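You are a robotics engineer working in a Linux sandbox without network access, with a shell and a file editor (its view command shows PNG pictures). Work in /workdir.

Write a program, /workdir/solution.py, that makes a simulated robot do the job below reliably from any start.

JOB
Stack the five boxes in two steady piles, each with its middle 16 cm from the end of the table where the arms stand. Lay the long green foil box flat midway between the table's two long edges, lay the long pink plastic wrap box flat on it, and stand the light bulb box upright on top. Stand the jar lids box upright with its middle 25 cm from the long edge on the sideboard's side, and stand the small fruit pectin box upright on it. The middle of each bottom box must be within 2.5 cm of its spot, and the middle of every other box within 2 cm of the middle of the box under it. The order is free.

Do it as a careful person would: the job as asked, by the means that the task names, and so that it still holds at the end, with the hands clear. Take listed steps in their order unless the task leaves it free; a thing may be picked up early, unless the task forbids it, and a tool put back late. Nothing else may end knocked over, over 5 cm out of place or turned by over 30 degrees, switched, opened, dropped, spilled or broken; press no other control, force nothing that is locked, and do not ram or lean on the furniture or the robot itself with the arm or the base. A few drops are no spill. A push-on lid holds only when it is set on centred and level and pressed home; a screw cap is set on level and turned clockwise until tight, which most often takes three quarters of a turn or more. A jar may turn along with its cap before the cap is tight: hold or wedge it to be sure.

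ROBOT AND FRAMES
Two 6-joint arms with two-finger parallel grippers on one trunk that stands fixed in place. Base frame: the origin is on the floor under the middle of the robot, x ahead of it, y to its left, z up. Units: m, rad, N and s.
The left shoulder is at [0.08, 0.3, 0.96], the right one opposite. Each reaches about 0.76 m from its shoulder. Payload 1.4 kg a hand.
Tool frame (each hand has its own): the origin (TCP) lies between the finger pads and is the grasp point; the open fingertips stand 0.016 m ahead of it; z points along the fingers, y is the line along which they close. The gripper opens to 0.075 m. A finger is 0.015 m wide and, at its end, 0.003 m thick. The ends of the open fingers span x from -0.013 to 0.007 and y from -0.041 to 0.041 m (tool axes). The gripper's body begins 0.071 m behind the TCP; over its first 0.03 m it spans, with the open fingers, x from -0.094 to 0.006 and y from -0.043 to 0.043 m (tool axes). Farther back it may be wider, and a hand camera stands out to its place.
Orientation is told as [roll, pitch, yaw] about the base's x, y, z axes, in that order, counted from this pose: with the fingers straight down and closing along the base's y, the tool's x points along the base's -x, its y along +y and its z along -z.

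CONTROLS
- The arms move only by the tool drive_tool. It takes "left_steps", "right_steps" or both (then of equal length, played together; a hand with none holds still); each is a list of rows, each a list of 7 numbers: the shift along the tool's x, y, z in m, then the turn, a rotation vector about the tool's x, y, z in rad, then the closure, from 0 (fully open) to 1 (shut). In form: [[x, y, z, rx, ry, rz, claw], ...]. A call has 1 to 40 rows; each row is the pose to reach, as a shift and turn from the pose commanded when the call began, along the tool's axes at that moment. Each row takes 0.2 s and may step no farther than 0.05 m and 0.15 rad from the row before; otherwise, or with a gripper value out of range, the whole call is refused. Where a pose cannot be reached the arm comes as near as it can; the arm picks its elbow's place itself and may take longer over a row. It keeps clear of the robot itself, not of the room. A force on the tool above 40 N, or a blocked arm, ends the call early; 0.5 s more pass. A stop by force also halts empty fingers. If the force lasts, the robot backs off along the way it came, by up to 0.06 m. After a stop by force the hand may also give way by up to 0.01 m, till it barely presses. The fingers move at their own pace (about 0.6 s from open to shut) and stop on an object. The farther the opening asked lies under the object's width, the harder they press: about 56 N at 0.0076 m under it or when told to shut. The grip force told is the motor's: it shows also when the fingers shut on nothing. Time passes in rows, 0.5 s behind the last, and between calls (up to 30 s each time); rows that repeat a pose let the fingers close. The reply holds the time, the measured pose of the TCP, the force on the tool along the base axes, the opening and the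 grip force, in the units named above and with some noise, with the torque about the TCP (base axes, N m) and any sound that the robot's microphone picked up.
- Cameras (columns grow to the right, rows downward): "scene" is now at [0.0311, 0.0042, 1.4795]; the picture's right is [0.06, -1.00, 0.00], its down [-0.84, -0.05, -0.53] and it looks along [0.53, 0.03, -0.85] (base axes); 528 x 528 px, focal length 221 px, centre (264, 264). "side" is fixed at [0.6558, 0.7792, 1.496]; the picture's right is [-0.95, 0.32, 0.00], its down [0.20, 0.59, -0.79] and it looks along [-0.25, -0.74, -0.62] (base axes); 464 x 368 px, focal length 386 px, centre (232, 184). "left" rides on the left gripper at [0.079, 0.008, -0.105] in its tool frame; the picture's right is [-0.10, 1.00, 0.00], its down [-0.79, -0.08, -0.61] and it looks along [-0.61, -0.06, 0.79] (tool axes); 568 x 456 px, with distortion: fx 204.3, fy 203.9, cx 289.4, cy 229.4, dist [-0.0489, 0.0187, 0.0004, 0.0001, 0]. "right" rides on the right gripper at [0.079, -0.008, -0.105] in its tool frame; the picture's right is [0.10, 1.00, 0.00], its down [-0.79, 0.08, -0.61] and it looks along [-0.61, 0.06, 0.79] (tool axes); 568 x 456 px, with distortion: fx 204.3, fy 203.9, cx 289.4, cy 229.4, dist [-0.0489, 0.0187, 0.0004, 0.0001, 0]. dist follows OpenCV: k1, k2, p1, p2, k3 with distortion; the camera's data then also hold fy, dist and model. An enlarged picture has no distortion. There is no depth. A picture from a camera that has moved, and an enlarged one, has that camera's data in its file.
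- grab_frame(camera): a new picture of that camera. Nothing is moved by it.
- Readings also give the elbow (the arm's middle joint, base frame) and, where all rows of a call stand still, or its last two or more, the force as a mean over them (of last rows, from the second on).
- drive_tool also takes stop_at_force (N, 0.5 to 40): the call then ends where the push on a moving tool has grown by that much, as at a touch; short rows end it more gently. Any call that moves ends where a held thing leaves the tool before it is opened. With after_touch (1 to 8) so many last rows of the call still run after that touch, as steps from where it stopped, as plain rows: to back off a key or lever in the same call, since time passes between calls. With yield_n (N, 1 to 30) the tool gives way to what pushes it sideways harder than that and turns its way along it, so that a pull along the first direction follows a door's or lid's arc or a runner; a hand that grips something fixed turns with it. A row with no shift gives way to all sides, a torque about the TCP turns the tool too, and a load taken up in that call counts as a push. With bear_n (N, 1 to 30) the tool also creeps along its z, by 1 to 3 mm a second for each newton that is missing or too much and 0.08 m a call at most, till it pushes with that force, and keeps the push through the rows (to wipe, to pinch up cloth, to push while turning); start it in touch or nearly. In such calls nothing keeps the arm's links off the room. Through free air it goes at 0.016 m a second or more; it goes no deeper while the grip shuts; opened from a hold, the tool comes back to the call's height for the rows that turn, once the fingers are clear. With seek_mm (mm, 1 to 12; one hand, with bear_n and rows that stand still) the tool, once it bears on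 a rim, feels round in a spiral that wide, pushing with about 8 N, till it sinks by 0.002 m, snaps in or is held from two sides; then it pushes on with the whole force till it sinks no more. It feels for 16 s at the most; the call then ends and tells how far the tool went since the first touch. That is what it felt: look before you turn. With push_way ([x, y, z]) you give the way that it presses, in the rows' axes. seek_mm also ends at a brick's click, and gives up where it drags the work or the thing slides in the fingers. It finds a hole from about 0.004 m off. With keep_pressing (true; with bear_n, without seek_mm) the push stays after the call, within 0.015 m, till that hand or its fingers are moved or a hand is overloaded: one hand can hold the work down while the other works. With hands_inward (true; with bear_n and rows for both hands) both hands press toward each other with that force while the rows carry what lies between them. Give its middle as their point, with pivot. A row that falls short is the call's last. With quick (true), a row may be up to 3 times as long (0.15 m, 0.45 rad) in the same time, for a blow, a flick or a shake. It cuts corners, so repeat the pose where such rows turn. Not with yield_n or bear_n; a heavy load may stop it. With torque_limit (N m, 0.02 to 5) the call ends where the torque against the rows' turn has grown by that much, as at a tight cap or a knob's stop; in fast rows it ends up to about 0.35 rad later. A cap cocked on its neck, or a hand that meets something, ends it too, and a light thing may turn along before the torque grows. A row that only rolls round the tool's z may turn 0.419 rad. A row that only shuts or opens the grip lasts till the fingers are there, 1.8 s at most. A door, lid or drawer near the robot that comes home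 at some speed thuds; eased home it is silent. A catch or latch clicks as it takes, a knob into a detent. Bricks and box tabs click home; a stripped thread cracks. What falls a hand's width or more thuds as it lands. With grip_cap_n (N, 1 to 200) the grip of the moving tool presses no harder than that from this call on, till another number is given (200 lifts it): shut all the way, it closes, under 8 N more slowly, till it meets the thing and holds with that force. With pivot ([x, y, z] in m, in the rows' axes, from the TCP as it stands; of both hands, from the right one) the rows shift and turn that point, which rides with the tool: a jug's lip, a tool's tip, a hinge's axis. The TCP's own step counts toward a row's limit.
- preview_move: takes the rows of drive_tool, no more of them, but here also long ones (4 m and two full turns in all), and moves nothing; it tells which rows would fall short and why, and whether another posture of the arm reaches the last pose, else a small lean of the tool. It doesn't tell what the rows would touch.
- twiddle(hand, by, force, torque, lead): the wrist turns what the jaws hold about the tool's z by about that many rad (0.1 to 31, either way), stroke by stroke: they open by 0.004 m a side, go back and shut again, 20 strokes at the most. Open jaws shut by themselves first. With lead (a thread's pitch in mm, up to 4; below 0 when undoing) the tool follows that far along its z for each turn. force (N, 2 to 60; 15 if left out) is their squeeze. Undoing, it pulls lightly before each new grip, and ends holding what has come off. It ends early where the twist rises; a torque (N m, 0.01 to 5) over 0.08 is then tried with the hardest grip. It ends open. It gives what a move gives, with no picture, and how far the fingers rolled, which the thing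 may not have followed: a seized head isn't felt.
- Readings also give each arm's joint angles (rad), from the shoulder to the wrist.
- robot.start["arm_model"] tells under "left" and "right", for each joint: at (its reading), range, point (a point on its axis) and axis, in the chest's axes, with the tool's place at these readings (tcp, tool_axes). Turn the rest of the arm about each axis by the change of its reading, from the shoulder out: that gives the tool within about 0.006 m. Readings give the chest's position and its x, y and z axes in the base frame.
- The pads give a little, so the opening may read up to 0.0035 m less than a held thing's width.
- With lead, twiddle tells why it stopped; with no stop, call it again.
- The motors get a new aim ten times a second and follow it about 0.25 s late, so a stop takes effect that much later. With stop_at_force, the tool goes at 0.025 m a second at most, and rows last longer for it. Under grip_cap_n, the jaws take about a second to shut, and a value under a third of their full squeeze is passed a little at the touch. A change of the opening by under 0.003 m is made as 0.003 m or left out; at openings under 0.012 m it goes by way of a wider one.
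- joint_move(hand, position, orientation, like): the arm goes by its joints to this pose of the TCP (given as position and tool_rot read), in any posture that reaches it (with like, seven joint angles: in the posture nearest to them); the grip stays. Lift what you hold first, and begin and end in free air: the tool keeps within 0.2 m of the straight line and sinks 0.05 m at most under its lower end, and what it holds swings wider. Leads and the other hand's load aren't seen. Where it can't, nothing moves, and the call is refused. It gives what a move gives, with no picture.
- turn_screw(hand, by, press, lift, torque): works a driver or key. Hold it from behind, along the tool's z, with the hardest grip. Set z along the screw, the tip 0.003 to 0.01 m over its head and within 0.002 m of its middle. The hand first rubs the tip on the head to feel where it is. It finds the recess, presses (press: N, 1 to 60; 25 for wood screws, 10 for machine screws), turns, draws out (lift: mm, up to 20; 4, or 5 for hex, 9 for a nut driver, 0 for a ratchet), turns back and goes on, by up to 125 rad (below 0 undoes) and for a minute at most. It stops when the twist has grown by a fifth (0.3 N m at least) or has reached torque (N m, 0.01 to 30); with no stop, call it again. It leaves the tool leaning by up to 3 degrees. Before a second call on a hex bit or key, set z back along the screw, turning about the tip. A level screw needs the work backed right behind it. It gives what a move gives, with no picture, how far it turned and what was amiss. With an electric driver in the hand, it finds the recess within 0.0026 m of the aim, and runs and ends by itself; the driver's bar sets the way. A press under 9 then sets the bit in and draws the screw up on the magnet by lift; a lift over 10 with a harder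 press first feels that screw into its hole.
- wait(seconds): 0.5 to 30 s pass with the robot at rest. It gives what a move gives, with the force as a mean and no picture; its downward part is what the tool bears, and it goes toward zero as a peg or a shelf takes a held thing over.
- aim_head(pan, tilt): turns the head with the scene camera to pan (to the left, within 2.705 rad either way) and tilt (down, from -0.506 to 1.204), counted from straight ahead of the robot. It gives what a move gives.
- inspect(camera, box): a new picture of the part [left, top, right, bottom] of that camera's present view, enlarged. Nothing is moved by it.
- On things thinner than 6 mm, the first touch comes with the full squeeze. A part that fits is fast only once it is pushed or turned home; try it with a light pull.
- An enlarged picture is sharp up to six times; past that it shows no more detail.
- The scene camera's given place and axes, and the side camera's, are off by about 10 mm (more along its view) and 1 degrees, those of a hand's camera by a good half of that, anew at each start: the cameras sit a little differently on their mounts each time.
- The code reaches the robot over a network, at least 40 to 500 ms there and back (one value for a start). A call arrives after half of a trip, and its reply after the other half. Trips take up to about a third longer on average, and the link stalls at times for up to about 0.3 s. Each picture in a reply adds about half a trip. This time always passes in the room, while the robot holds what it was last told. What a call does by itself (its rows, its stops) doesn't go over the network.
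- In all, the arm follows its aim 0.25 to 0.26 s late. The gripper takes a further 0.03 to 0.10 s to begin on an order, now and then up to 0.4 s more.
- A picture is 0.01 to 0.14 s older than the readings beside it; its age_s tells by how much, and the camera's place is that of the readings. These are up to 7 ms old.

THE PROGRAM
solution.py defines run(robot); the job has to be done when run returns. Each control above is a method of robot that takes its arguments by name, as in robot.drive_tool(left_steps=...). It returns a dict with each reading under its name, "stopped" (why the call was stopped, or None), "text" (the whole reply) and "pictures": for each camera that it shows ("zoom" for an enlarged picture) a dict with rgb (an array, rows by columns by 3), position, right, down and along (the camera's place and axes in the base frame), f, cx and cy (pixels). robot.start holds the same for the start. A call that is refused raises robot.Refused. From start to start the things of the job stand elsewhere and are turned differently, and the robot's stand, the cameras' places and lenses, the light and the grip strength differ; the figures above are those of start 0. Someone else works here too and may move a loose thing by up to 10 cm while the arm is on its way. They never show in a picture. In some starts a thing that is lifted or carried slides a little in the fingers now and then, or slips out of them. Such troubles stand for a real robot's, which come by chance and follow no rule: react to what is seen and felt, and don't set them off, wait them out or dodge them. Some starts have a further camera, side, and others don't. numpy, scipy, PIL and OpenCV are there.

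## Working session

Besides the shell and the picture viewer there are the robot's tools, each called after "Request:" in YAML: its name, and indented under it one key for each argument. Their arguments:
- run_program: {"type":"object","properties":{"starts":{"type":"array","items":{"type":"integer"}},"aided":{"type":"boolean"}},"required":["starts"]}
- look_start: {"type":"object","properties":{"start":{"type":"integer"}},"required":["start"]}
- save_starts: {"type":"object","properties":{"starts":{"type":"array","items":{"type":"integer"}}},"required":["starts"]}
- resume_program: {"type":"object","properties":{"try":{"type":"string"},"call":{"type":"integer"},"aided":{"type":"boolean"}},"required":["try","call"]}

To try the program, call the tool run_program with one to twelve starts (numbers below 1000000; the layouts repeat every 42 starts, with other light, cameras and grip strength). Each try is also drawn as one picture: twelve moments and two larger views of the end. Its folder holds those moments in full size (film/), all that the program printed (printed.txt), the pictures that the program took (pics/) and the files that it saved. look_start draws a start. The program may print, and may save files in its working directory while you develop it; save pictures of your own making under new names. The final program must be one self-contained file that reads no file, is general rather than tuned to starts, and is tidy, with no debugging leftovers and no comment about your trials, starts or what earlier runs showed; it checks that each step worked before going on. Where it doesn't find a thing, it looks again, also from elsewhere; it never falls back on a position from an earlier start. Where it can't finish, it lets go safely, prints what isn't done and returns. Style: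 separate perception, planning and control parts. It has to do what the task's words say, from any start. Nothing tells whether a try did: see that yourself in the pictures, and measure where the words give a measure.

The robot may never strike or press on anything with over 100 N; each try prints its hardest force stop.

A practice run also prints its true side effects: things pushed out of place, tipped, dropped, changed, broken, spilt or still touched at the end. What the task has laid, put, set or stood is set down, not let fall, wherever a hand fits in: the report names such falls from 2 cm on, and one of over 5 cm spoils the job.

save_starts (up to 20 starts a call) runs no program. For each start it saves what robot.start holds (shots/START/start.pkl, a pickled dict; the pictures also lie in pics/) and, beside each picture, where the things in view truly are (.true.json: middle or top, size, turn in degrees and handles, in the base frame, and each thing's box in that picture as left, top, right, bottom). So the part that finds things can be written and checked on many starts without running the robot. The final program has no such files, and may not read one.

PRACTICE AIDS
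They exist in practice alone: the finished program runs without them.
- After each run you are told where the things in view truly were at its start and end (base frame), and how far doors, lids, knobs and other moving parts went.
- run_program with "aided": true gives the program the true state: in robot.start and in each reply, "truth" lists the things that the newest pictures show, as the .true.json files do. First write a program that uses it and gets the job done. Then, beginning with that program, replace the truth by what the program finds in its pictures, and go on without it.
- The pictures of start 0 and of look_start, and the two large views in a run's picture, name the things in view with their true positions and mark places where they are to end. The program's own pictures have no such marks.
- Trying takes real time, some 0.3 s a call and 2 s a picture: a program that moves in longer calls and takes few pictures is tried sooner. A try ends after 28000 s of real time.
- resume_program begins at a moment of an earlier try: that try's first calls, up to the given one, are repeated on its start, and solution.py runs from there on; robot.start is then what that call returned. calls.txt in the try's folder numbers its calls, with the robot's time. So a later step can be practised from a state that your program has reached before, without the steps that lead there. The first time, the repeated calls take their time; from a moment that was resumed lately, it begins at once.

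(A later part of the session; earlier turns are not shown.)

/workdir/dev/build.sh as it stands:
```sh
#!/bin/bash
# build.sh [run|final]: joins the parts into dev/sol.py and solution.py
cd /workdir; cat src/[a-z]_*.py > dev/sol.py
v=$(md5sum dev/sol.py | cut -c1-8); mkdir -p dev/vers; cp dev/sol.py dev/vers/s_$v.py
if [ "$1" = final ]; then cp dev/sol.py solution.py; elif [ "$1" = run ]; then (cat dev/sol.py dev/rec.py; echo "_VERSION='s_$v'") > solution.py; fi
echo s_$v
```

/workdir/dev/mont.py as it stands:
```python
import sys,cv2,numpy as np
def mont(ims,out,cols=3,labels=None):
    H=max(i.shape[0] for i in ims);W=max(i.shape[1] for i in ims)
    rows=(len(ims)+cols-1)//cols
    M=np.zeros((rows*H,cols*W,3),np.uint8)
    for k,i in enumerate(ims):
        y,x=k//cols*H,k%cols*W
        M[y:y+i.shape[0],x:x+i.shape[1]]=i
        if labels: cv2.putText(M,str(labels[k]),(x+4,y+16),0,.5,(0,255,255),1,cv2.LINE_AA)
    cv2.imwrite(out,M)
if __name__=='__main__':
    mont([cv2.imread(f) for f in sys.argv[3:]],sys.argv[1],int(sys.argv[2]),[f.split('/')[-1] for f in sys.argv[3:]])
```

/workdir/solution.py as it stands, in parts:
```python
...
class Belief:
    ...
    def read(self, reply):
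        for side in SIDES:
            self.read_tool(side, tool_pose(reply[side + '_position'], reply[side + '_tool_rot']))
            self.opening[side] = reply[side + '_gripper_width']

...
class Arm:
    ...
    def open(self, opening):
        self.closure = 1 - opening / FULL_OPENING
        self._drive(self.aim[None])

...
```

```bash
cd /workdir && cat src/f_control.py
```

```text
# ======================================================================================
# Control
# ======================================================================================

FAST, STEADY, SLOW = 0.026, 0.016, 0.007      # way per row, in m
GRIP_FORCE = {'foil': 35, 'wrap': 35, 'lids': 22, 'pectin': 18, 'bulbs': 12}
TOUCH_FORCE = 18
MOST_MOVES = 12         # for the sake of one box
MOST_SETBACKS = 6


class Trouble(Exception):
    """A step did not work; the job looks again and plans anew."""


class Slip(Trouble):
    """A box has slid in the fingers, or out of them; the same move may well work next time."""


def resampled(q, lengths, at):
    return np.stack([np.interp(at, lengths, joint) for joint in q.T], axis=1)


class Arm:
    """Drives one arm, aiming each joint ahead by as much as its friction and the load hold it back."""

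    FRICTION = np.array([0.0035, 0.009, 0.008, 0.005, 0.005, 0.004])     # rad
    GIVE = np.array([0.0125, 0.0125, 0.0125, 0.1, 0.1, 0.1])             # rad per N m

    def __init__(self, robot, belief, side):
        self.robot, self.belief, self.side, self.model = robot, belief, side, belief.arms[side]
        sign = 1 if side == 'left' else -1
        self.parked = tool_pose((0.2, sign * 0.52, 1.04), (0, -0.1, sign * 1.0))
        self.aim, self.closure, self.trim = self.reading(), 0.0, np.zeros(6)

    def reading(self):
        return self.model.forward(self.belief.joints[self.side])

    def _drive(self, aims, **options):
        steps = inv(self.aim) @ aims
        rows = np.column_stack([place(steps), rotvec(axes(steps)), np.full(len(aims), self.closure)])
        try:
            reply = self.robot.drive_tool(**{self.side + '_steps': rows.tolist()}, **options)
        except self.robot.Refused as refusal:
            raise Trouble(f'a move was refused: {refusal}') from refusal
        self.belief.read(reply)
        self.aim = self.reading() if reply['stopped'] else aims[-1]
        return not reply['stopped']

    def _balanced(self, q):
        """The aims at which the joints would rest at these readings if they had no friction."""
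        return q + self.trim - self.GIVE * (self.belief.torques(self.side, q) - self.model.torques(q))

    def follow(self, way, pace, free=True, **options):
        """Pass through joint readings, gently at both ends. Returns whether nothing stopped the arm."""
        q = resampled(way, np.arange(len(way)), np.linspace(0, len(way) - 1, 8 * len(way)))
        q, now = self._balanced(q), self.model.inverse(self.aim)[0]
        leads = [now - q[0]]
        for step in np.diff(q, axis=0):
            leads.append(np.clip(leads[-1] + 4 * step, -self.FRICTION, self.FRICTION))
        q = q + leads
        lengths = way_lengths(self.model.forward(q)) + 1e-9 * np.arange(len(q))
        ends = np.linspace(0, lengths[-1], int(lengths[-1] / min(37 * pace, 0.6)) + 2)
        for start, end in zip(ends, ends[1:]):
            count = int((end - start) / pace) + 3
            speeds = np.minimum(np.minimum(np.arange(count) + 1, count - np.arange(count)), 3)
            at = start + (end - start) * np.cumsum(speeds) / speeds.sum()
            if not self._drive(self.model.forward(resampled(q, lengths, at)), **options):
                return False
        if free:
            self.trim = np.clip(self.trim + 0.5 * (way[-1] - self.belief.joints[self.side]), -0.025, 0.025)
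        return True

    def lower_aim(self, by):
        self._drive(shifted(self.aim, np.outer([0.5, 1], -by * UP)))

    def sink(self):
        """Lower the hand until something bears it."""
        for _ in range(60):
            if self.reading()[2, 3] - self.aim[2, 3] < 0.006:
                self.lower_aim(0.005)

    def rest(self, seconds):
        self.belief.read(self.robot.wait(seconds=seconds))

    def relax(self):
        """Stop pushing against whatever the hand touches."""
        self._drive(between(self.aim, self.model.forward(self._balanced(self.belief.joints[self.side])), [0.5, 1]))

    def open(self, opening):
        self.closure = 1 - opening / FULL_OPENING
        self._drive(self.aim[None])

    def grip(self, force):
        """Meet a thing softly, then squeeze."""
        self.closure = 1.0
        for cap in (7, force):
            self._drive(np.array([self.aim] * 3), grip_cap_n=cap)

    def come_to_rest(self):
        """Take up the parked pose from nearby; this also sets the arm's aim to a known value."""
        try:
            self.belief.read(self.robot.joint_move(
                hand=self.side, position=place(self.parked).tolist(), orientation=tool_rpy(self.parked).tolist()))
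            self.aim, self.trim = self.parked, np.zeros(6)
        except self.robot.Refused:
            pass

    def clear_the_view(self):
        """Park without a plan: straight up over all boxes, then aside."""
        start = self.reading()
        raised = between(start, shifted(start, max(0.99 - start[2, 3], 0.01) * UP), np.linspace(0, 1, 10))
        parked = self.model.inverse(self.parked)[0]
        if not (self.follow(self.model.inverse(raised)[0], STEADY)
                and self.follow(np.linspace(self.belief.joints[self.side], parked, 20), FAST)):
            raise Trouble(f'the {self.side} arm cannot leave its place')
        self.come_to_rest()


class Hand:
    """The checked steps by which one hand moves a box."""

    def __init__(self, arm, eyes, planner):
        self.arm, self.eyes, self.planner = arm, eyes, planner
        self.side, self.belief = arm.side, arm.belief
        self.grip_width = self.grip_depth = 0.0
        self.origin = None      # where the held box was taken from
        self.way_out = 0.0      # how far the fingers have to back off to be clear of a box

    # ---- moving

    def pose(self):
        return self.belief.hand(self.side)

    def _follow(self, way, pace, **options):
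        if way is None:
            raise Trouble(f'the {self.side} hand has no way to where it should go')
        unstopped = self.arm.follow(way, pace, **options)
        self._check_hold()
        return unstopped

    def _check_hold(self):
        held = self.belief.held_by(self.side)
        if held and self.belief.opening[self.side] < self.grip_width - 0.008:
            self.belief.forget(held)
            self.arm.open(min(self.grip_width + 0.012, FULL_OPENING))
            self.way_out = 0.07
            raise Slip(f'the {held} box slipped out of the fingers')

    def travel(self, goal, margin):
        if not self._follow(self.planner.route(self.side, goal, margin), FAST):
            raise Trouble(f'the {self.side} arm met something on its way')

    def reach(self, goal, tolerance=0.002):
        """Go straight to a pose in free air, and correct what the joints leave."""
        for _ in range(3):
            if distance(self.pose(), goal) > tolerance and not self._follow(self.planner.line(self.side, goal), SLOW):
                raise Trouble(f'the {self.side} hand met something')

    def feel_towards(self, goal):
        """Go straight to a pose, stopping at a touch."""
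        return self._follow(self.planner.line(self.side, goal), SLOW, free=False, stop_at_force=TOUCH_FORCE)

    def withdraw(self):
        """Back the open fingers off whatever they are round, and park."""
        if self.way_out:
            way = self.planner.line(self.side, self.planner.way_back(self.side, self.way_out))
            self.way_out = 0.0
            if way is not None:
                self._follow(way, SLOW)
        for margin in (0.05, 0.035, 0.02):
            parked = self.belief.hand(self.side, q=self.arm.model.inverse(self.arm.parked)[0])
            way = self.planner.route(self.side, parked, margin)
            if way is not None and self._follow(way, FAST):
                return self.arm.come_to_rest()
        return self.arm.clear_the_view()

    # ---- looking

    def look_from_above(self, earlier):
        """Take a picture from a new high place."""
        for goal in self.planner.viewpoints(self.side, earlier):
            way = self.planner.route(self.side, goal, 0.06)
            if way is not None:
                earlier.append(way[-1])
                self._follow(way, FAST)
                return self.eyes.snapshot(self.side)
        raise Trouble(f'the {self.side} hand has no place to look from')

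    def calibrate(self):
        """Learn where the hand truly is by looking at its fingers, and at the boxes from several sides."""
        earlier, fitted, mounted = [], 0, self.eyes.calibrate_mount(self.side)
        while (fitted < 4 or not mounted) and len(earlier) < 9:
            sightings = self.eyes.observe(self.look_from_above(earlier), tries=3 if fitted < 2 else 1)
            fitted += sum(s.good for s in sightings.values()) >= 2
            mounted = mounted or self.eyes.calibrate_mount(self.side)
        self.withdraw()

    def confirm(self, name, around=()):
        """Make sure that a box is where it is thought to be, and that those around it have not gone."""
        for view_around in (around, (name, *around)):
            seen, gone = self.eyes.glance(self.side, view_around)
            if name in seen and not gone & set(around):
                return
        raise Trouble(f'the {min(gone & set(around), default=name)} box is not where it was')

    # ---- taking

    def take(self, move):
        """Come down on a box, looking at it from two heights and again with the fingers round it, and grip it."""
        name, belief = move.name, self.belief
        planned = belief.thing(name)

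        def tool(back):
            if distance(planned, belief.thing(name)) > 0.02:
                raise Trouble(f'the {name} box has been moved')
            return backed(belief.thing(name) @ move.grasp, back)

        self.arm.open(move.opening)
        self.travel(self.planner.hover(self.side, tool(move.back)), 0.035)
        self.confirm(name)
        self.reach(tool(move.back), 0.005)
        self.confirm(name, around=[name])
        if not self.planner.can_enter(move):
            raise Trouble(f'there is no room for the fingers at the {name} box')
        self.reach(tool(move.back), 0.003)
        self.way_out = move.back
        for allowed in (0.006, 0.008, 0.012):
            self.feel_towards(tool(0))
            self.confirm(name)
            if self.pose()[2, 3] - tool(0)[2, 3] < allowed and distance(self.pose(), tool(0)) < 0.015:
                return self._grip(name, move.opening)
        raise Trouble(f'the fingers did not get round the {name} box')

    def _grip(self, name, opening):
        self.arm.grip(GRIP_FORCE[name])
        if abs(self.belief.opening[self.side] - 2 * resting_frame(name, self.belief.thing(name))[1][1]) > 0.007:
            self.arm.open(opening)
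            raise Trouble(f'the fingers did not close on the {name} box')
        self.origin = self.belief.thing(name)
        self.belief.attach(name, self.side)
        self.grip_width, self.grip_depth = self.belief.opening[self.side], self._depth_on(name)

    def _depth_on(self, name):
        """How far below the box's top the fingers hold it."""
        T = self.belief.thing(name)
        frame, half = resting_frame(name, T)
        return half[2] - place(inv(T @ frame) @ self.pose())[2]

    # ---- carrying and setting down

    def _holding(self, target, height):
        tool = self.planner.holding(self.side, target, height)
        if tool is None:
            raise Trouble(f'the {self.side} hand cannot hold its box over that place')
        return tool

    def _carry_towards(self, tool):
        """Returns whether the hand is there; it stops for a look before a climb."""
        way, whole = self.planner.carrying_route(self.side, tool)
        if not self._follow(way, STEADY):
            raise Trouble(f'the {self.side} arm met something on its way')
        return whole

    def _drags(self, cloth, way):
        """Whether the placemat follows the held box on a short way."""
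        has_moved = self.eyes.watch_cloth(cloth)
        self.reach(self.planner.tug(self.side, cloth, way), 0.008)
        return has_moved()

    def _peel(self, cloth):
        """Raise the box's end in stages, so that a clinging placemat drops off by its own weight."""
        for height in (0.09, 0.11, 0.135):
            self.reach(self.planner.peeling(self.side, cloth, height), 0.01)
            self.arm.rest(15)

    def lift(self, cloth):
        """Raise the gripped box a little, free of the cloth that it may lie on."""
        name = self.belief.held_by(self.side)
        self.reach(self.planner.lifted(self.side, self.pose()), 0.008)
        self.confirm(name, [name])
        lifted = self.pose()
        if cloth is not None and self._drags(cloth, 0.016):
            self.reach(lifted, 0.008)
            self._peel(cloth)
            self.reach(lifted, 0.008)
            self.confirm(name, [name])
            if self._drags(cloth, 0.05):
                raise Trouble(f'a placemat clings to the {name} box')

    def put(self, target, planned):
        """Carry the lifted box to a pose in the planned layout, following its support, and set it down."""
        belief, planner, name = self.belief, self.planner, self.belief.held_by(self.side)
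        support = planned.support_under(name, target)
        around = [name] if support == 'table' else [name, support]

        def goal():
            under = belief.thing(support)
            T = levelled(name, under @ inv(planned.things[support]) @ target, top_of(support, under))
            if distance(T, target) > 0.02 or not planner.layout().is_free(name, T):
                raise Trouble(f'the place for the {name} box has changed')
            return T

        for _ in range(5):
            if self.grip_depth - self._depth_on(name) > max(0.4 * self.grip_depth, 0.008):
                raise Slip(f'the {name} box has slid too far in the fingers')
            there = self._carry_towards(self._holding(goal(), carrying_height(name, target)))
            self.confirm(name, around)
            if there:
                break
        else:
            raise Trouble(f'the {name} box does not get to its place')
        for view_around in ((), around, around):
            self.reach(self._holding(goal(), 0.012), 0.004)
            self.confirm(name, view_around)
            if distance(self.pose(), self._holding(goal(), 0.012)) < 0.012:
                break
        self.reach(self._holding(goal(), 0.012), 0.003)
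        felt = self._touch_down(self._holding(goal(), 0.0))
        self.confirm(name, [name])
        miss = place(belief.thing(name)) - place(goal())
        if abs(miss[2]) > (0.012 if felt else 0.004) or norm(miss[:2]) > 0.015:
            raise Trouble(f'the {name} box does not rest in its place')
        self._let_go()

    def _touch_down(self, tool, beyond=0.012):
        """Lower the held box until the hand stays well above its aim, which shows that the box rests."""
        self.feel_towards(shifted(tool, -0.004 * UP))
        for aim in np.arange(tool[2, 3] - 0.004, tool[2, 3] - beyond - 0.02, -0.005):
            if self.pose()[2, 3] - aim > 0.011:
                return True
            if self.pose()[2, 3] < tool[2, 3] - beyond:
                break
            self.arm.lower_aim(0.005)
        return False

    def _let_go(self):
        name = self.belief.held_by(self.side)
        self.belief.detach(name, self.planner.layout().floor_under(name, self.belief.thing(name)))
        opening, self.way_out = self.planner.release(self.side, name)
        self.arm.relax()
        self.arm.open(opening)
        self.eyes.glance(self.side)

    def _put_roughly(self, name, target):
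        """Set a box down near a pose, by touch."""
        def is_far():
            return norm(place(target)[:2] - place(self.belief.thing(name))[:2]) > 0.015

        if is_far() and self.planner.layout().room_round(name) < 0.02:
            self.reach(self.planner.lifted(self.side, self.pose()), 0.008)
            self.eyes.glance(self.side, [name])
        for _ in range(3):
            if is_far():
                self._carry_towards(self._holding(target, carrying_height(name, target)))
        self.eyes.glance(self.side, [name])
        self.reach(self._holding(target, 0.006), 0.005)
        self._touch_down(self._holding(target, 0.0), beyond=0.03)
        self._let_go()

    def put_anywhere(self):
        """Be rid of a held box safely: right below, where it came from, or on a free spot."""
        name = self.belief.held_by(self.side)
        for target in self.planner.refuges(name, self.origin):
            with suppress(Trouble):
                self._put_roughly(name, target)
            if not self.belief.held_by(self.side):
                return
        self.arm.sink()
        self._let_go()


class Job:
    """Looks, plans one move, makes it, and so on until both piles stand or nothing more can be done."""

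    def __init__(self, robot):
        self.belief = Belief(robot.start)
        self.eyes, self.planner = Eyes(robot, self.belief), Planner(self.belief)
        self.hands = {side: Hand(Arm(robot, self.belief, side), self.eyes, self.planner) for side in SIDES}
        self.moves, self.setbacks = dict.fromkeys(BOXES, 0), dict.fromkeys(BOXES, 0)

    def prepare(self):
        for hand in self.hands.values():
            hand.arm.clear_the_view()
        if not self.eyes.locate_table():
            raise Trouble('the table was not found')
        self.eyes.survey()
        for hand in self.hands.values():
            hand.calibrate()

    def look_round(self, closely=()):
        """Survey the table, and seek what the head does not see with the hands' cameras."""
        self.eyes.survey(closely)
        for hand in self.hands.values():
            earlier = []
            while self.belief.missing() and len(earlier) < 3:
                self.eyes.search_view(hand.look_from_above(earlier))
            if earlier:
                hand.withdraw()

    def next_move(self):
        """The first box that can be brought nearer to its place and the move for that, or None."""
        layout = self.planner.layout()
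        for name in layout.unplaced():
            if (name in layout.boxes and (SUPPORT[name] == 'table' or layout.is_placed(SUPPORT[name]))
                    and self.moves[name] < MOST_MOVES and self.setbacks[name] < MOST_SETBACKS):
                self.planner.variety = np.clip(self.setbacks[name] - 1, 0, 3)
                move = self.planner.next_move(name)
                if move:
                    return name, move
        return None

    def carry_out(self, name, move):
        """Make one move towards placing the named box, and leave the hand empty and parked, and look again."""
        hand, planned, cloth = self.hands[move.side], self.planner.layout(), self.eyes.cloth_beside(move.name)
        self.moves[name] += 1
        try:
            hand.take(move)
            hand.lift(cloth)
            hand.put(move.target, planned)
        except Trouble as trouble:
            print(f'Planning anew: {trouble}.')
            self.setbacks[name] += not isinstance(trouble, Slip)
            if self.belief.held_by(move.side):
                hand.put_anywhere()
        hand.withdraw()
        self.look_round(closely=[move.name])

    def work(self):
        self.prepare()
        self.look_round()
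        while step := self.next_move():
            name, move = step
            self.carry_out(name, move)
            if correction := self.planner.correction(name):
                self.carry_out(name, correction)

    def stand_down(self):
        """Set down whatever is held, and take both hands clear."""
        for side, hand in self.hands.items():
            with suppress(Trouble):
                if self.belief.held_by(side):
                    hand.put_anywhere()
                if 'table' in self.belief.anchor:
                    hand.withdraw()

    def unfinished(self):
        return self.planner.layout().unplaced() if 'table' in self.belief.anchor else BOXES


def run(robot):
    job = Job(robot)
    try:
        job.work()
    except Exception as trouble:      # whatever it was, no box may stay in a hand
        print(f'Giving up: {trouble}.')
        job.stand_down()
    undone = job.unfinished()
    print(f'Not in place: {", ".join(undone)}.' if undone else 'Both piles stand.')
```

```bash
cd /workdir && dev/build.sh final && python3 -c "import ast;ast.parse(open('solution.py').read())" && grep -n -i -E "truth|open\(|pickle|debug|start ?[0-9]|trial|TODO" solution.py; wc -l solution.py
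```

```text
s_a5378c4e
1794:    def open(self, opening):
1850:            self.arm.open(min(self.grip_width + 0.012, FULL_OPENING))
1923:        self.arm.open(move.opening)
1942:            self.arm.open(opening)
2046:        self.arm.open(opening)
2163 solution.py
```

Request:
run_program:
  starts: [98,99,100,101,102,103,104,105,106,107,108,109]
  aided: false

```text
start 98: the program ran to its end; ended at 379 s after 229 calls; force stops 0; side effects: none; picture: runs/027_start98/film.png
truly, at the start (base frame, m): box of aluminum foil middle [0.583, 0.006, 0.785], turned 90.0 degrees; box of plastic wrap middle [0.536, 0.207, 0.785], turned 90.0 degrees; box of light bulbs middle [0.467, 0.422, 0.817], turned 90.0 degrees; box of jar lids middle [0.496, -0.232, 0.805], turned 90.0 degrees; box of fruit pectin middle [0.419, -0.302, 0.81], turned 180.0 degrees
truly, at the end (base frame, m): box of aluminum foil middle [0.509, 0.1, 0.785], turned 90.0 degrees; box of plastic wrap middle [0.51, 0.1, 0.835], turned 90.0 degrees; box of light bulbs middle [0.51, 0.099, 0.917], turned -1.0 degrees; box of jar lids middle [0.51, -0.13, 0.805], turned 0.0 degrees; box of fruit pectin middle [0.507, -0.13, 0.9], turned -179.0 degrees
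Both piles stand.

start 99: the program ran to its end; ended at 422 s after 274 calls; force stops 0; side effects: none; picture: runs/027_start99/film.png
truly, at the start (base frame, m): box of aluminum foil middle [0.46, -0.032, 0.786], turned 91.0 degrees; dining table top [1.2, 0.1, 0.76], turned 90.0 degrees; box of plastic wrap middle [0.482, 0.164, 0.785], turned 90.0 degrees; box of light bulbs middle [0.417, 0.414, 0.817], turned 90.0 degrees; box of jar lids middle [0.532, -0.304, 0.805], turned 90.0 degrees; box of fruit pectin middle [0.449, -0.28, 0.81], turned 180.0 degrees
truly, at the end (base frame, m): box of aluminum foil middle [0.509, 0.098, 0.785], turned 90.0 degrees; box of plastic wrap middle [0.509, 0.098, 0.835], turned 90.0 degrees; box of light bulbs middle [0.509, 0.097, 0.917], turned 0.0 degrees; box of jar lids middle [0.511, -0.13, 0.805], turned -180.0 degrees; box of fruit pectin middle [0.51, -0.131, 0.9], turned -180.0 degrees
Planning anew: the wrap box has been moved.
Both piles stand.

start 100: the program ran to its end; ended at 452 s after 273 calls; force stops 0; side effects: none; picture: runs/027_start100/film.png
truly, at the start (base frame, m): box of aluminum foil middle [0.522, -0.009, 0.785], turned 90.0 degrees; box of plastic wrap middle [0.467, 0.087, 0.785], turned 90.0 degrees; box of light bulbs middle [0.422, 0.453, 0.817], turned 90.0 degrees; box of jar lids middle [0.564, -0.283, 0.805], turned 90.0 degrees; box of fruit pectin middle [0.417, -0.288, 0.81], turned 180.0 degrees
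truly, at the end (base frame, m): box of aluminum foil middle [0.51, 0.099, 0.785], turned 90.0 degrees; box of plastic wrap middle [0.511, 0.098, 0.835], turned 90.0 degrees; box of light bulbs middle [0.51, 0.097, 0.917], turned 0.0 degrees; box of jar lids middle [0.508, -0.131, 0.805], turned -180.0 degrees; box of fruit pectin middle [0.505, -0.132, 0.9], turned -180.0 degrees
Both piles stand.

start 101: the program ran to its end; ended at 527 s after 281 calls; force stops 0; side effects: none; picture: runs/027_start101/film.png
truly, at the start (base frame, m): box of aluminum foil middle [0.524, -0.078, 0.787], turned 90.0 degrees; box of plastic wrap middle [0.591, 0.094, 0.785], turned 90.0 degrees; box of light bulbs middle [0.557, 0.365, 0.817], turned 90.0 degrees; box of jar lids middle [0.53, -0.32, 0.805], turned 90.0 degrees; box of fruit pectin middle [0.446, -0.231, 0.81], turned 180.0 degrees
truly, at the end (base frame, m): box of aluminum foil middle [0.559, 0.099, 0.785], turned 90.0 degrees; box of plastic wrap middle [0.561, 0.1, 0.835], turned 90.0 degrees; box of light bulbs middle [0.561, 0.099, 0.917], turned 0.0 degrees; box of jar lids middle [0.557, -0.129, 0.805], turned 0.0 degrees; box of fruit pectin middle [0.556, -0.128, 0.9], turned 180.0 degrees
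Both piles stand.

start 102: the program ran to its end; ended at 427 s after 259 calls; force stops 0; side effects: none; picture: runs/027_start102/film.png
truly, at the start (base frame, m): box of aluminum foil middle [0.485, 0.017, 0.787], turned 92.0 degrees; box of plastic wrap middle [0.53, 0.199, 0.785], turned 90.0 degrees; box of light bulbs middle [0.4, 0.454, 0.817], turned 90.0 degrees; box of jar lids middle [0.454, -0.173, 0.805], turned 90.0 degrees; box of fruit pectin middle [0.366, -0.191, 0.81], turned 180.0 degrees; woven placemat middle [0.769, -0.15, 0.762], its own corners [[0.984, -0.308, 0.763], [0.987, -0.007, 0.763], [0.564, 0.001, 0.762], [0.561, -0.299, 0.763]], 100% lying open; woven placemat middle [0.769, 0.45, 0.762], its own corners [[0.984, 0.292, 0.762], [0.987, 0.592, 0.762], [0.564, 0.601, 0.762], [0.561, 0.301, 0.764]], 100% lying open
truly, at the end (base frame, m): box of aluminum foil middle [0.46, 0.15, 0.785], turned 90.0 degrees; box of plastic wrap middle [0.461, 0.15, 0.835], turned 90.0 degrees; box of light bulbs middle [0.461, 0.15, 0.917], turned 0.0 degrees; box of jar lids middle [0.462, -0.079, 0.805], turned 0.0 degrees; box of fruit pectin middle [0.46, -0.078, 0.9], turned -179.0 degrees
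Both piles stand.

start 103: the program ran to its end; ended at 549 s after 272 calls; force stops 0; side effects: none; picture: runs/027_start103/film.png
truly, at the start (base frame, m): box of aluminum foil middle [0.434, -0.073, 0.786], turned 90.0 degrees; box of plastic wrap middle [0.511, 0.106, 0.785], turned 90.0 degrees; box of light bulbs middle [0.489, 0.488, 0.817], turned 90.0 degrees; box of jar lids middle [0.451, -0.286, 0.805], turned 90.0 degrees; box of fruit pectin middle [0.349, -0.3, 0.81], turned 180.0 degrees
truly, at the end (base frame, m): box of aluminum foil middle [0.461, 0.099, 0.785], turned 90.0 degrees; box of plastic wrap middle [0.463, 0.098, 0.835], turned 90.0 degrees; box of light bulbs middle [0.461, 0.098, 0.917], turned 0.0 degrees; box of jar lids middle [0.46, -0.13, 0.805], turned 0.0 degrees; box of fruit pectin middle [0.459, -0.129, 0.9], turned -179.0 degrees
Both piles stand.

start 104: the program ran to its end; ended at 482 s after 301 calls; force stops 0; side effects: none; picture: runs/027_start104/film.png
truly, at the start (base frame, m): box of aluminum foil middle [0.586, 0.001, 0.785], turned 90.0 degrees; box of plastic wrap middle [0.589, 0.124, 0.785], turned 90.0 degrees; box of light bulbs middle [0.491, 0.474, 0.817], turned 90.0 degrees; box of jar lids middle [0.558, -0.273, 0.805], turned 90.0 degrees; box of fruit pectin middle [0.385, -0.266, 0.81], turned 180.0 degrees
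truly, at the end (base frame, m): box of aluminum foil middle [0.511, 0.099, 0.785], turned 90.0 degrees; box of plastic wrap middle [0.512, 0.098, 0.835], turned 90.0 degrees; box of light bulbs middle [0.509, 0.098, 0.917], turned 0.0 degrees; box of jar lids middle [0.509, -0.128, 0.805], turned 0.0 degrees; box of fruit pectin middle [0.508, -0.128, 0.9], turned -179.0 degrees
Planning anew: the bulbs box has slid too far in the fingers.
Both piles stand.

start 105: the program ran to its end; ended at 558 s after 341 calls; force stops 0; side effects: none; picture: runs/027_start105/film.png
truly, at the start (base frame, m): box of aluminum foil middle [0.642, -0.116, 0.788], turned 91.0 degrees; box of plastic wrap middle [0.582, 0.16, 0.785], turned 90.0 degrees; box of light bulbs middle [0.617, 0.365, 0.817], turned 90.0 degrees; box of jar lids middle [0.58, -0.311, 0.805], turned 90.0 degrees; box of fruit pectin middle [0.493, -0.242, 0.81], turned 180.0 degrees
truly, at the end (base frame, m): box of aluminum foil middle [0.559, 0.101, 0.785], turned 90.0 degrees; box of plastic wrap middle [0.559, 0.101, 0.835], turned 90.0 degrees; box of light bulbs middle [0.558, 0.1, 0.917], turned 0.0 degrees; box of jar lids middle [0.56, -0.128, 0.805], turned -179.0 degrees; box of fruit pectin middle [0.56, -0.127, 0.9], turned -179.0 degrees
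Planning anew: the bulbs box has slid too far in the fingers.
Both piles stand.

start 106: the program ran to its end; ended at 591 s after 268 calls; force stops 0; side effects: wrap box was dropped, not set down; picture: runs/027_start106/film.png
truly, at the start (base frame, m): box of aluminum foil middle [0.552, 0.019, 0.787], turned 92.0 degrees; dining table top [1.25, 0.15, 0.76], turned 90.0 degrees; box of plastic wrap middle [0.633, 0.164, 0.785], turned 90.0 degrees; box of light bulbs middle [0.604, 0.501, 0.817], turned 90.0 degrees; box of jar lids middle [0.463, -0.269, 0.805], turned 90.0 degrees; box of fruit pectin middle [0.494, -0.182, 0.81], turned 180.0 degrees
truly, at the end (base frame, m): box of aluminum foil middle [0.559, 0.146, 0.785], turned 89.0 degrees; box of plastic wrap middle [0.549, 0.2, 0.785], turned 88.0 degrees; box of light bulbs middle [0.604, 0.501, 0.817], turned 90.0 degrees; box of jar lids middle [0.561, -0.079, 0.805], turned 0.0 degrees; box of fruit pectin middle [0.562, -0.079, 0.9], turned -179.0 degrees
Planning anew: the wrap box has slid too far in the fingers.
Planning anew: the wrap box has slid too far in the fingers.
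Planning anew: the wrap box slipped out of the fingers.
Not in place: wrap, bulbs.

start 107: the program ran to its end; ended at 450 s after 232 calls; force stops 0; side effects: none; picture: runs/027_start107/film.png
truly, at the start (base frame, m): box of aluminum foil middle [0.506, -0.034, 0.787], turned 94.0 degrees; box of plastic wrap middle [0.573, 0.189, 0.785], turned 90.0 degrees; box of light bulbs middle [0.457, 0.441, 0.817], turned 90.0 degrees; box of jar lids middle [0.496, -0.213, 0.805], turned 90.0 degrees; box of fruit pectin middle [0.33, -0.265, 0.81], turned 180.0 degrees; woven placemat middle [0.769, -0.2, 0.762], its own corners [[0.984, -0.358, 0.763], [0.987, -0.057, 0.763], [0.565, -0.049, 0.762], [0.561, -0.349, 0.763]], 100% lying open; woven placemat middle [0.769, 0.4, 0.762], its own corners [[0.984, 0.242, 0.762], [0.987, 0.542, 0.762], [0.564, 0.551, 0.762], [0.561, 0.251, 0.764]], 100% lying open
truly, at the end (base frame, m): box of aluminum foil middle [0.46, 0.102, 0.785], turned 90.0 degrees; box of plastic wrap middle [0.46, 0.101, 0.835], turned 90.0 degrees; box of light bulbs middle [0.458, 0.1, 0.917], turned 0.0 degrees; box of jar lids middle [0.461, -0.129, 0.805], turned 0.0 degrees; box of fruit pectin middle [0.461, -0.128, 0.9], turned -179.0 degrees
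Both piles stand.

start 108: the program ran to its end; ended at 496 s after 314 calls; force stops 0; side effects: none; picture: runs/027_start108/film.png
truly, at the start (base frame, m): box of aluminum foil middle [0.633, -0.084, 0.788], turned 88.0 degrees; box of plastic wrap middle [0.517, 0.151, 0.785], turned 90.0 degrees; box of light bulbs middle [0.62, 0.419, 0.817], turned 90.0 degrees; box of jar lids middle [0.593, -0.274, 0.805], turned 90.0 degrees; box of fruit pectin middle [0.455, -0.213, 0.81], turned 180.0 degrees
truly, at the end (base frame, m): box of aluminum foil middle [0.561, 0.102, 0.785], turned 90.0 degrees; box of plastic wrap middle [0.562, 0.102, 0.835], turned 90.0 degrees; box of light bulbs middle [0.561, 0.101, 0.917], turned 1.0 degrees; box of jar lids middle [0.56, -0.13, 0.805], turned 0.0 degrees; box of fruit pectin middle [0.559, -0.13, 0.9], turned 180.0 degrees
Planning anew: the wrap box has been moved.
Both piles stand.

start 109: the program ran to its end; ended at 423 s after 229 calls; force stops 0; side effects: none; picture: runs/027_start109/film.png
truly, at the start (base frame, m): box of aluminum foil middle [0.545, -0.105, 0.787], turned 92.0 degrees; box of plastic wrap middle [0.69, 0.13, 0.785], turned 90.0 degrees; box of light bulbs middle [0.473, 0.387, 0.817], turned 90.0 degrees; box of jar lids middle [0.484, -0.359, 0.805], turned 90.0 degrees; box of fruit pectin middle [0.442, -0.256, 0.81], turned 180.0 degrees
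truly, at the end (base frame, m): box of aluminum foil middle [0.559, 0.052, 0.785], turned 90.0 degrees; box of plastic wrap middle [0.561, 0.052, 0.835], turned 90.0 degrees; box of light bulbs middle [0.562, 0.05, 0.917], turned 0.0 degrees; box of jar lids middle [0.559, -0.18, 0.805], turned 0.0 degrees; box of fruit pectin middle [0.558, -0.179, 0.9], turned 180.0 degrees
Both piles stand.
```

View /workdir/runs/027_start106/film.png

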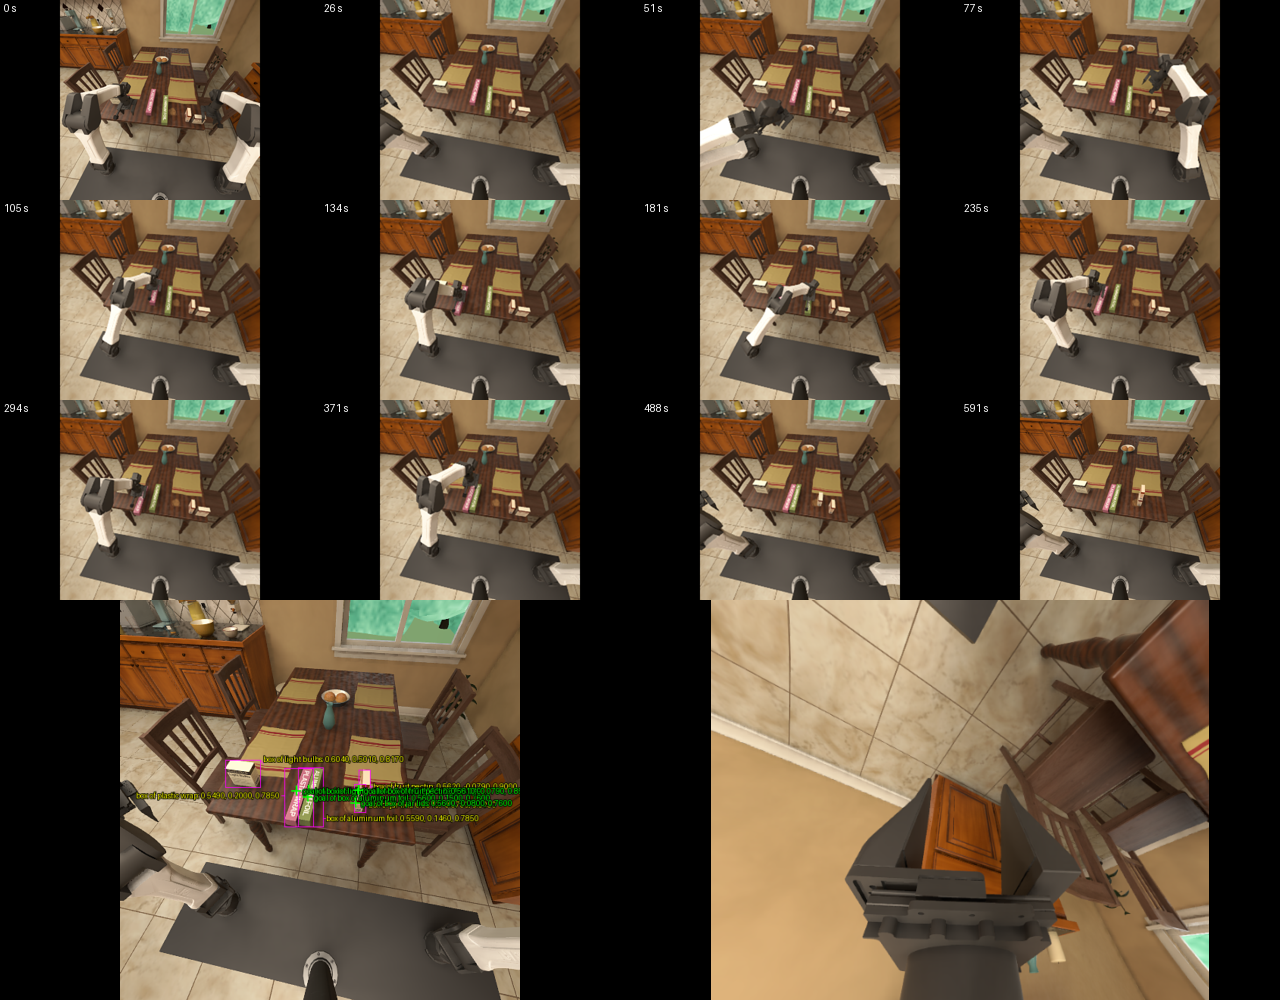

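```bash
cd /workdir && ls runs/027_start106 runs/027_start106/film; cat runs/027_start106/printed.txt; wc -l runs/027_start106/calls.txt; cut -c1-170 runs/027_start106/calls.txt | sed -n 95,215p; cat dev/rec.py
```

```text
runs/027_start106:
calls.txt
film
film.png
pics
printed.txt
solution.py

runs/027_start106/film:
00_0s.png
01_26s.png
02_51s.png
03_77s.png
04_105s.png
05_134s.png
06_181s.png
07_235s.png
08_294s.png
09_371s.png
10_488s.png
11_591s.png
Planning anew: the wrap box has slid too far in the fingers.
Planning anew: the wrap box has slid too far in the fingers.
Planning anew: the wrap box slipped out of the fingers.
Not in place: wrap, bulbs.
268 runs/027_start106/calls.txt
95 194.5 s grab_frame
96 195.0 s inspect
97 198.1 s drive_tool
98 199.8 s drive_tool
99 200.1 s grab_frame
100 203.0 s drive_tool
101 204.3 s drive_tool
102 205.6 s drive_tool
103 206.0 s grab_frame
104 206.5 s inspect
105 210.6 s drive_tool
106 211.8 s drive_tool
107 212.3 s grab_frame
108 216.1 s drive_tool
109 220.6 s drive_tool
110 225.1 s drive_tool
111 226.2 s joint_move
112 226.5 s inspect
113 227.3 s inspect
114 228.5 s inspect
115 229.8 s drive_tool
116 235.1 s drive_tool
117 235.4 s grab_frame
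118 239.0 s drive_tool
119 239.4 s grab_frame
120 240.0 s inspect
121 244.3 s drive_tool
122 244.7 s grab_frame
123 248.9 s drive_tool
124 250.4 s drive_tool
125 253.0 s drive_tool
126 253.4 s grab_frame
127 253.9 s inspect
128 258.8 s grab_frame
129 259.3 s inspect
130 262.1 s drive_tool
131 264.2 s drive_tool
132 265.5 s drive_tool
133 266.8 s drive_tool
134 268.1 s drive_tool
135 269.3 s drive_tool
136 269.7 s grab_frame
137 273.1 s drive_tool
138 279.1 s drive_tool
139 280.3 s joint_move
140 280.6 s inspect
141 281.4 s inspect
142 282.6 s inspect
143 284.1 s drive_tool
144 289.2 s drive_tool
145 289.6 s grab_frame
146 293.1 s drive_tool
147 293.5 s grab_frame
148 294.1 s inspect
149 298.6 s drive_tool
150 299.0 s grab_frame
151 302.5 s drive_tool
152 303.9 s drive_tool
153 307.1 s drive_tool
154 307.5 s grab_frame
155 308.1 s inspect
156 312.6 s grab_frame
157 313.1 s inspect
158 315.8 s drive_tool
159 317.8 s drive_tool
160 319.2 s drive_tool
161 320.4 s drive_tool
162 321.7 s drive_tool
163 323.0 s drive_tool
164 323.3 s grab_frame
165 326.8 s drive_tool
166 332.8 s drive_tool
167 333.9 s joint_move
168 334.3 s inspect
169 335.0 s inspect
170 336.2 s inspect
171 337.7 s drive_tool
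172 342.8 s drive_tool
173 343.2 s grab_frame
174 346.6 s drive_tool
175 347.0 s grab_frame
176 347.5 s inspect
177 351.9 s drive_tool
178 352.3 s grab_frame
179 355.9 s drive_tool
180 357.4 s drive_tool
181 360.1 s drive_tool
182 360.4 s grab_frame
183 361.0 s inspect
184 366.2 s drive_tool
185 367.7 s drive_tool
186 371.2 s drive_tool
187 377.3 s drive_tool
188 378.3 s joint_move
189 378.8 s inspect
190 380.2 s inspect
191 410.7 s inspect
192 412.2 s drive_tool
193 416.2 s drive_tool
194 420.1 s drive_tool
195 420.4 s grab_frame
196 423.9 s drive_tool
197 424.3 s grab_frame
198 424.9 s inspect
199 427.1 s drive_tool
200 428.9 s drive_tool
201 433.3 s drive_tool
202 433.6 s grab_frame
203 438.0 s drive_tool
204 439.5 s drive_tool
205 442.0 s drive_tool
206 442.3 s grab_frame
207 442.8 s inspect
208 446.8 s drive_tool
209 447.2 s grab_frame
210 447.7 s inspect
211 455.1 s drive_tool
212 460.8 s drive_tool
213 461.1 s grab_frame
214 461.6 s inspect
215 464.3 s drive_tool

# ---- development recorder ----
import pickle as _pickle, time as _time
_SHORT={'box of aluminum foil':'foil','box of fruit pectin':'pectin','box of jar lids':'lids','box of light bulbs':'bulbs','box of plastic wrap':'wrap'}
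class _Recorder:
    def __init__(s,robot):
        s._r=robot; s.start=robot.start; s.Refused=robot.Refused; s._f=open('log.pkl','wb'); s._n=0; s._p=0; s._t=0; s._save('start',{},robot.start)
    def _save(s,name,kw,r):
        if isinstance(r,dict):
            s._t=r.get('t',s._t); s._p+=len(r.get('pictures',{}))
            r=dict(r); r['pictures']={c:{k:v for k,v in p.items() if k!='rgb'} for c,p in r.get('pictures',{}).items()}
        _pickle.dump((name,kw,r),s._f); s._f.flush()
    def __getattr__(s,name):
        def call(**kw):
            try: r=getattr(s._r,name)(**kw)
            except s.Refused as e:
                s._save(name,kw,'REFUSED '+str(e)); raise
            s._n+=1; s._save(name,kw,r); return r
        return call
_run=run
def run(robot):
    t=_time.time(); c=_time.process_time(); rec=_Recorder(robot)
    with open('sol_used.txt','w') as f: f.write(_VERSION)
    try: _run(rec)
    finally: print(f'[dev] real {_time.time()-t:.0f}s cpu {_time.process_time()-c:.0f}s sim {rec._t:.0f}s calls {rec._n} pics {rec._p}')
```

```bash
cd /workdir && ls runs/027_start106/pics | grep png | tr '\n' ' '; cat dev/pics.py; cat dev/slides.py; cat dev/show.py | head -40
```

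```text
000_left.png 000_right.png 000_scene.png 000_side.png 010_scene.png 011_zoom.png 012_zoom.png 013_zoom.png 015_zoom.png 016_zoom.png 017_zoom.png 018_zoom.png 019_zoom.png 022_left.png 025_left.png 028_left.png 030_left.png 035_zoom.png 038_right.png 041_right.png 044_right.png 047_right.png 051_zoom.png 052_zoom.png 057_left.png 060_left.png 061_zoom.png 065_left.png 070_left.png 071_zoom.png 073_left.png 074_zoom.png 077_left.png 082_left.png 083_zoom.png 086_left.png 093_zoom.png 094_zoom.png 095_zoom.png 100_left.png 102_left.png 104_zoom.png 108_left.png 113_left.png 114_zoom.png 115_zoom.png 117_zoom.png 120_left.png 121_zoom.png 124_left.png 129_left.png 130_zoom.png 133_left.png 139_zoom.png 140_zoom.png 141_zoom.png 145_left.png 147_left.png 148_zoom.png 150_left.png 155_left.png 156_zoom.png 157_left.png 158_zoom.png 166_left.png 171_zoom.png 172_zoom.png 173_zoom.png 176_left.png 178_left.png 179_zoom.png 182_left.png 186_left.png 187_zoom.png 188_left.png 190_zoom.png 197_left.png 202_zoom.png 203_zoom.png 204_zoom.png 207_left.png 209_left.png 210_zoom.png 213_left.png 217_left.png 218_zoom.png 225_zoom.png 226_zoom.png 227_zoom.png 232_right.png 234_right.png 235_zoom.png 240_right.png 244_right.png 245_zoom.png 247_right.png 248_zoom.png 252_right.png 253_zoom.png 255_right.png 259_right.png 260_zoom.png 263_right.png 269_zoom.png 270_zoom.png 271_zoom.png 275_right.png 278_right.png 279_zoom.png 282_right.png 287_right.png 288_zoom.png 290_right.png 291_zoom.png 294_right.png 300_right.png 301_zoom.png 304_right.png 310_zoom.png 311_zoom.png """pics.py RUN call,call [cols] [scale]: raw pictures of these calls"""
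import sys,data,cv2
from mont import mont
L=data.log(sys.argv[1]); ims=[]; lab=[]
f=float(sys.argv[4]) if len(sys.argv)>4 else 1
for i in map(int,sys.argv[2].split(',')):
    for c,p in L[i][2]['pictures'].items(): ims.append(cv2.resize(cv2.imread(p['file']),None,fx=f,fy=f,interpolation=cv2.INTER_AREA)); lab.append(i)
mont(ims,'/workdir/v/m.png',int(sys.argv[3]) if len(sys.argv)>3 else 3,lab)
import sys,glob,os,data
from sol import *
np.set_printoptions(precision=0,suppress=True,linewidth=200)
for run in sorted(glob.glob('../runs/'+sys.argv[1]+'*')):
    L=data.log(os.path.basename(run)); tool={}; held=None; tr={}; out=[]; t=0
    for i,(n,kw,r) in enumerate(L):
        if isinstance(r,str): continue
        if 't' in r: tool={h:tool_pose(r[h+'_position'],r[h+'_tool_rot']) for h in SIDES}; t=r['t']; last=r
        if r['pictures']: tr.update({data.short[x['name']]:x for x in r.get('truth',[]) if x['name'] in data.short and 'centre' in x})
        if n=='drive_tool':
            h='left' if 'left_steps' in kw else 'right'
            if 'grip_cap_n' in kw:
                name=min(tr,key=lambda k:norm(np.array(tr[k]['centre'])-place(tool[h]))); held=(h,name); ref=apply(inv(tool[h]),np.array([tr[name]['centre']]))[0]; t0=t
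            elif held and held[0]==h and kw[h+'_steps'][-1][6]<1: held=None
        elif held and r['pictures'] and any(data.short.get(x['name'])==held[1] for x in r['truth']):
            h,name=held; p=apply(inv(tool[h]),np.array([tr[name]['centre']]))[0]
            if norm(p-ref)>.005: out.append(f"{name}@{i} t+{t-t0:.0f} {axes(tool[h])@(p-ref)*1000} tilt{tr[name]['tilt']} h{(tr[name]['foot_top_z'][0]-.76)*1000:.0f} F{last[h+'_gripper_force']}")
            ref=p
    if out: print(run[8:],' | '.join(out))
"""show.py RUN a b: prints calls"""
import sys,data,numpy as np
np.set_printoptions(precision=0,suppress=True,linewidth=220)
L=data.log(sys.argv[1])
for i in range(int(sys.argv[2]),min(len(L),int(sys.argv[3])+1)):
    n,k,r=L[i]
    if isinstance(r,str): print(i,n,r[:150]); continue
    side=next((s for s in('left','right') if s+'_steps' in k or k.get('hand')==s or k.get('camera')==s),None)
    o=f"{i} {n[:5]} t{r.get('t',0):.1f}"
    if side and side+'_position' in r:
        o+=f" {side[0]} rows{len(k.get(side+'_steps',[]))} p{np.array(r[side+'_position'])*1000} w{r[side+'_gripper_width']*1000:.1f} g{r[side+'_gripper_force']} F{np.array(r[side+'_ft_force'])}"
    o+=' '+str({a:b for a,b in k.items() if a in('grip_cap_n','stop_at_force')} or '')
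    if r.get('stopped'): o+=' STOP '+r['stopped'][:70]
    if r.get('heard'): o+=' HEARD '+str(r['heard'])
    if len(sys.argv)>4 and r['pictures']:
        for t in r.get('truth',[]):
            if data.short.get(t['name'])==sys.argv[4]: o+=f" T{np.array(t['centre'])*1000} tilt{t.get('tilt')}"
    print(o)
```

```bash
cd /workdir && cp solution.py dev/final_a5378c4e.py && dev/build.sh run
```

```text
s_a5378c4e
```

Request:
run_program:
  starts: [106]
  aided: true

```text
start 106: the program ran to its end; ended at 664 s after 347 calls; force stops 0; side effects: none; picture: runs/028_start106/film.png
truly, at the start (base frame, m): box of aluminum foil middle [0.552, 0.019, 0.787], turned 92.0 degrees; dining table top [1.25, 0.15, 0.76], turned 90.0 degrees; box of plastic wrap middle [0.633, 0.164, 0.785], turned 90.0 degrees; box of light bulbs middle [0.604, 0.501, 0.817], turned 90.0 degrees; box of jar lids middle [0.463, -0.269, 0.805], turned 90.0 degrees; box of fruit pectin middle [0.494, -0.182, 0.81], turned 180.0 degrees
truly, at the end (base frame, m): box of aluminum foil middle [0.56, 0.149, 0.785], turned 90.0 degrees; box of plastic wrap middle [0.561, 0.149, 0.835], turned 90.0 degrees; box of light bulbs middle [0.564, 0.148, 0.917], turned 0.0 degrees; box of jar lids middle [0.561, -0.08, 0.805], turned 0.0 degrees; box of fruit pectin middle [0.561, -0.079, 0.9], turned -179.0 degrees
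Planning anew: the left hand has no way to where it should go.
Planning anew: the bulbs box has slid too far in the fingers.
Both piles stand.
[dev] real 646s cpu 85s sim 662s calls 347 pics 159
```

```bash
cd /workdir/dev && cat > /tmp/m.py <<'E'
import sys,cv2,glob
sys.path.insert(0,'/workdir/dev')
from mont import mont
run=sys.argv[1]; ims=[];lab=[]
for n in sys.argv[2].split(','):
    f=glob.glob(f'/workdir/runs/{run}/pics/{int(n):03d}_*.png')[0]
    im=cv2.imread(f); s=400/im.shape[0]
    ims.append(cv2.resize(im,None,fx=s,fy=s,interpolation=cv2.INTER_AREA)); lab.append(n)
mont(ims,'/workdir/v/m.png',int(sys.argv[3]) if len(sys.argv)>3 else 4,lab)
E
cp /tmp/m.py rawpics.py; python3 rawpics.py 027_start106 124,129,130,133,150,155,156,157,182,186,187,190 4
```

```text
(no output)
```

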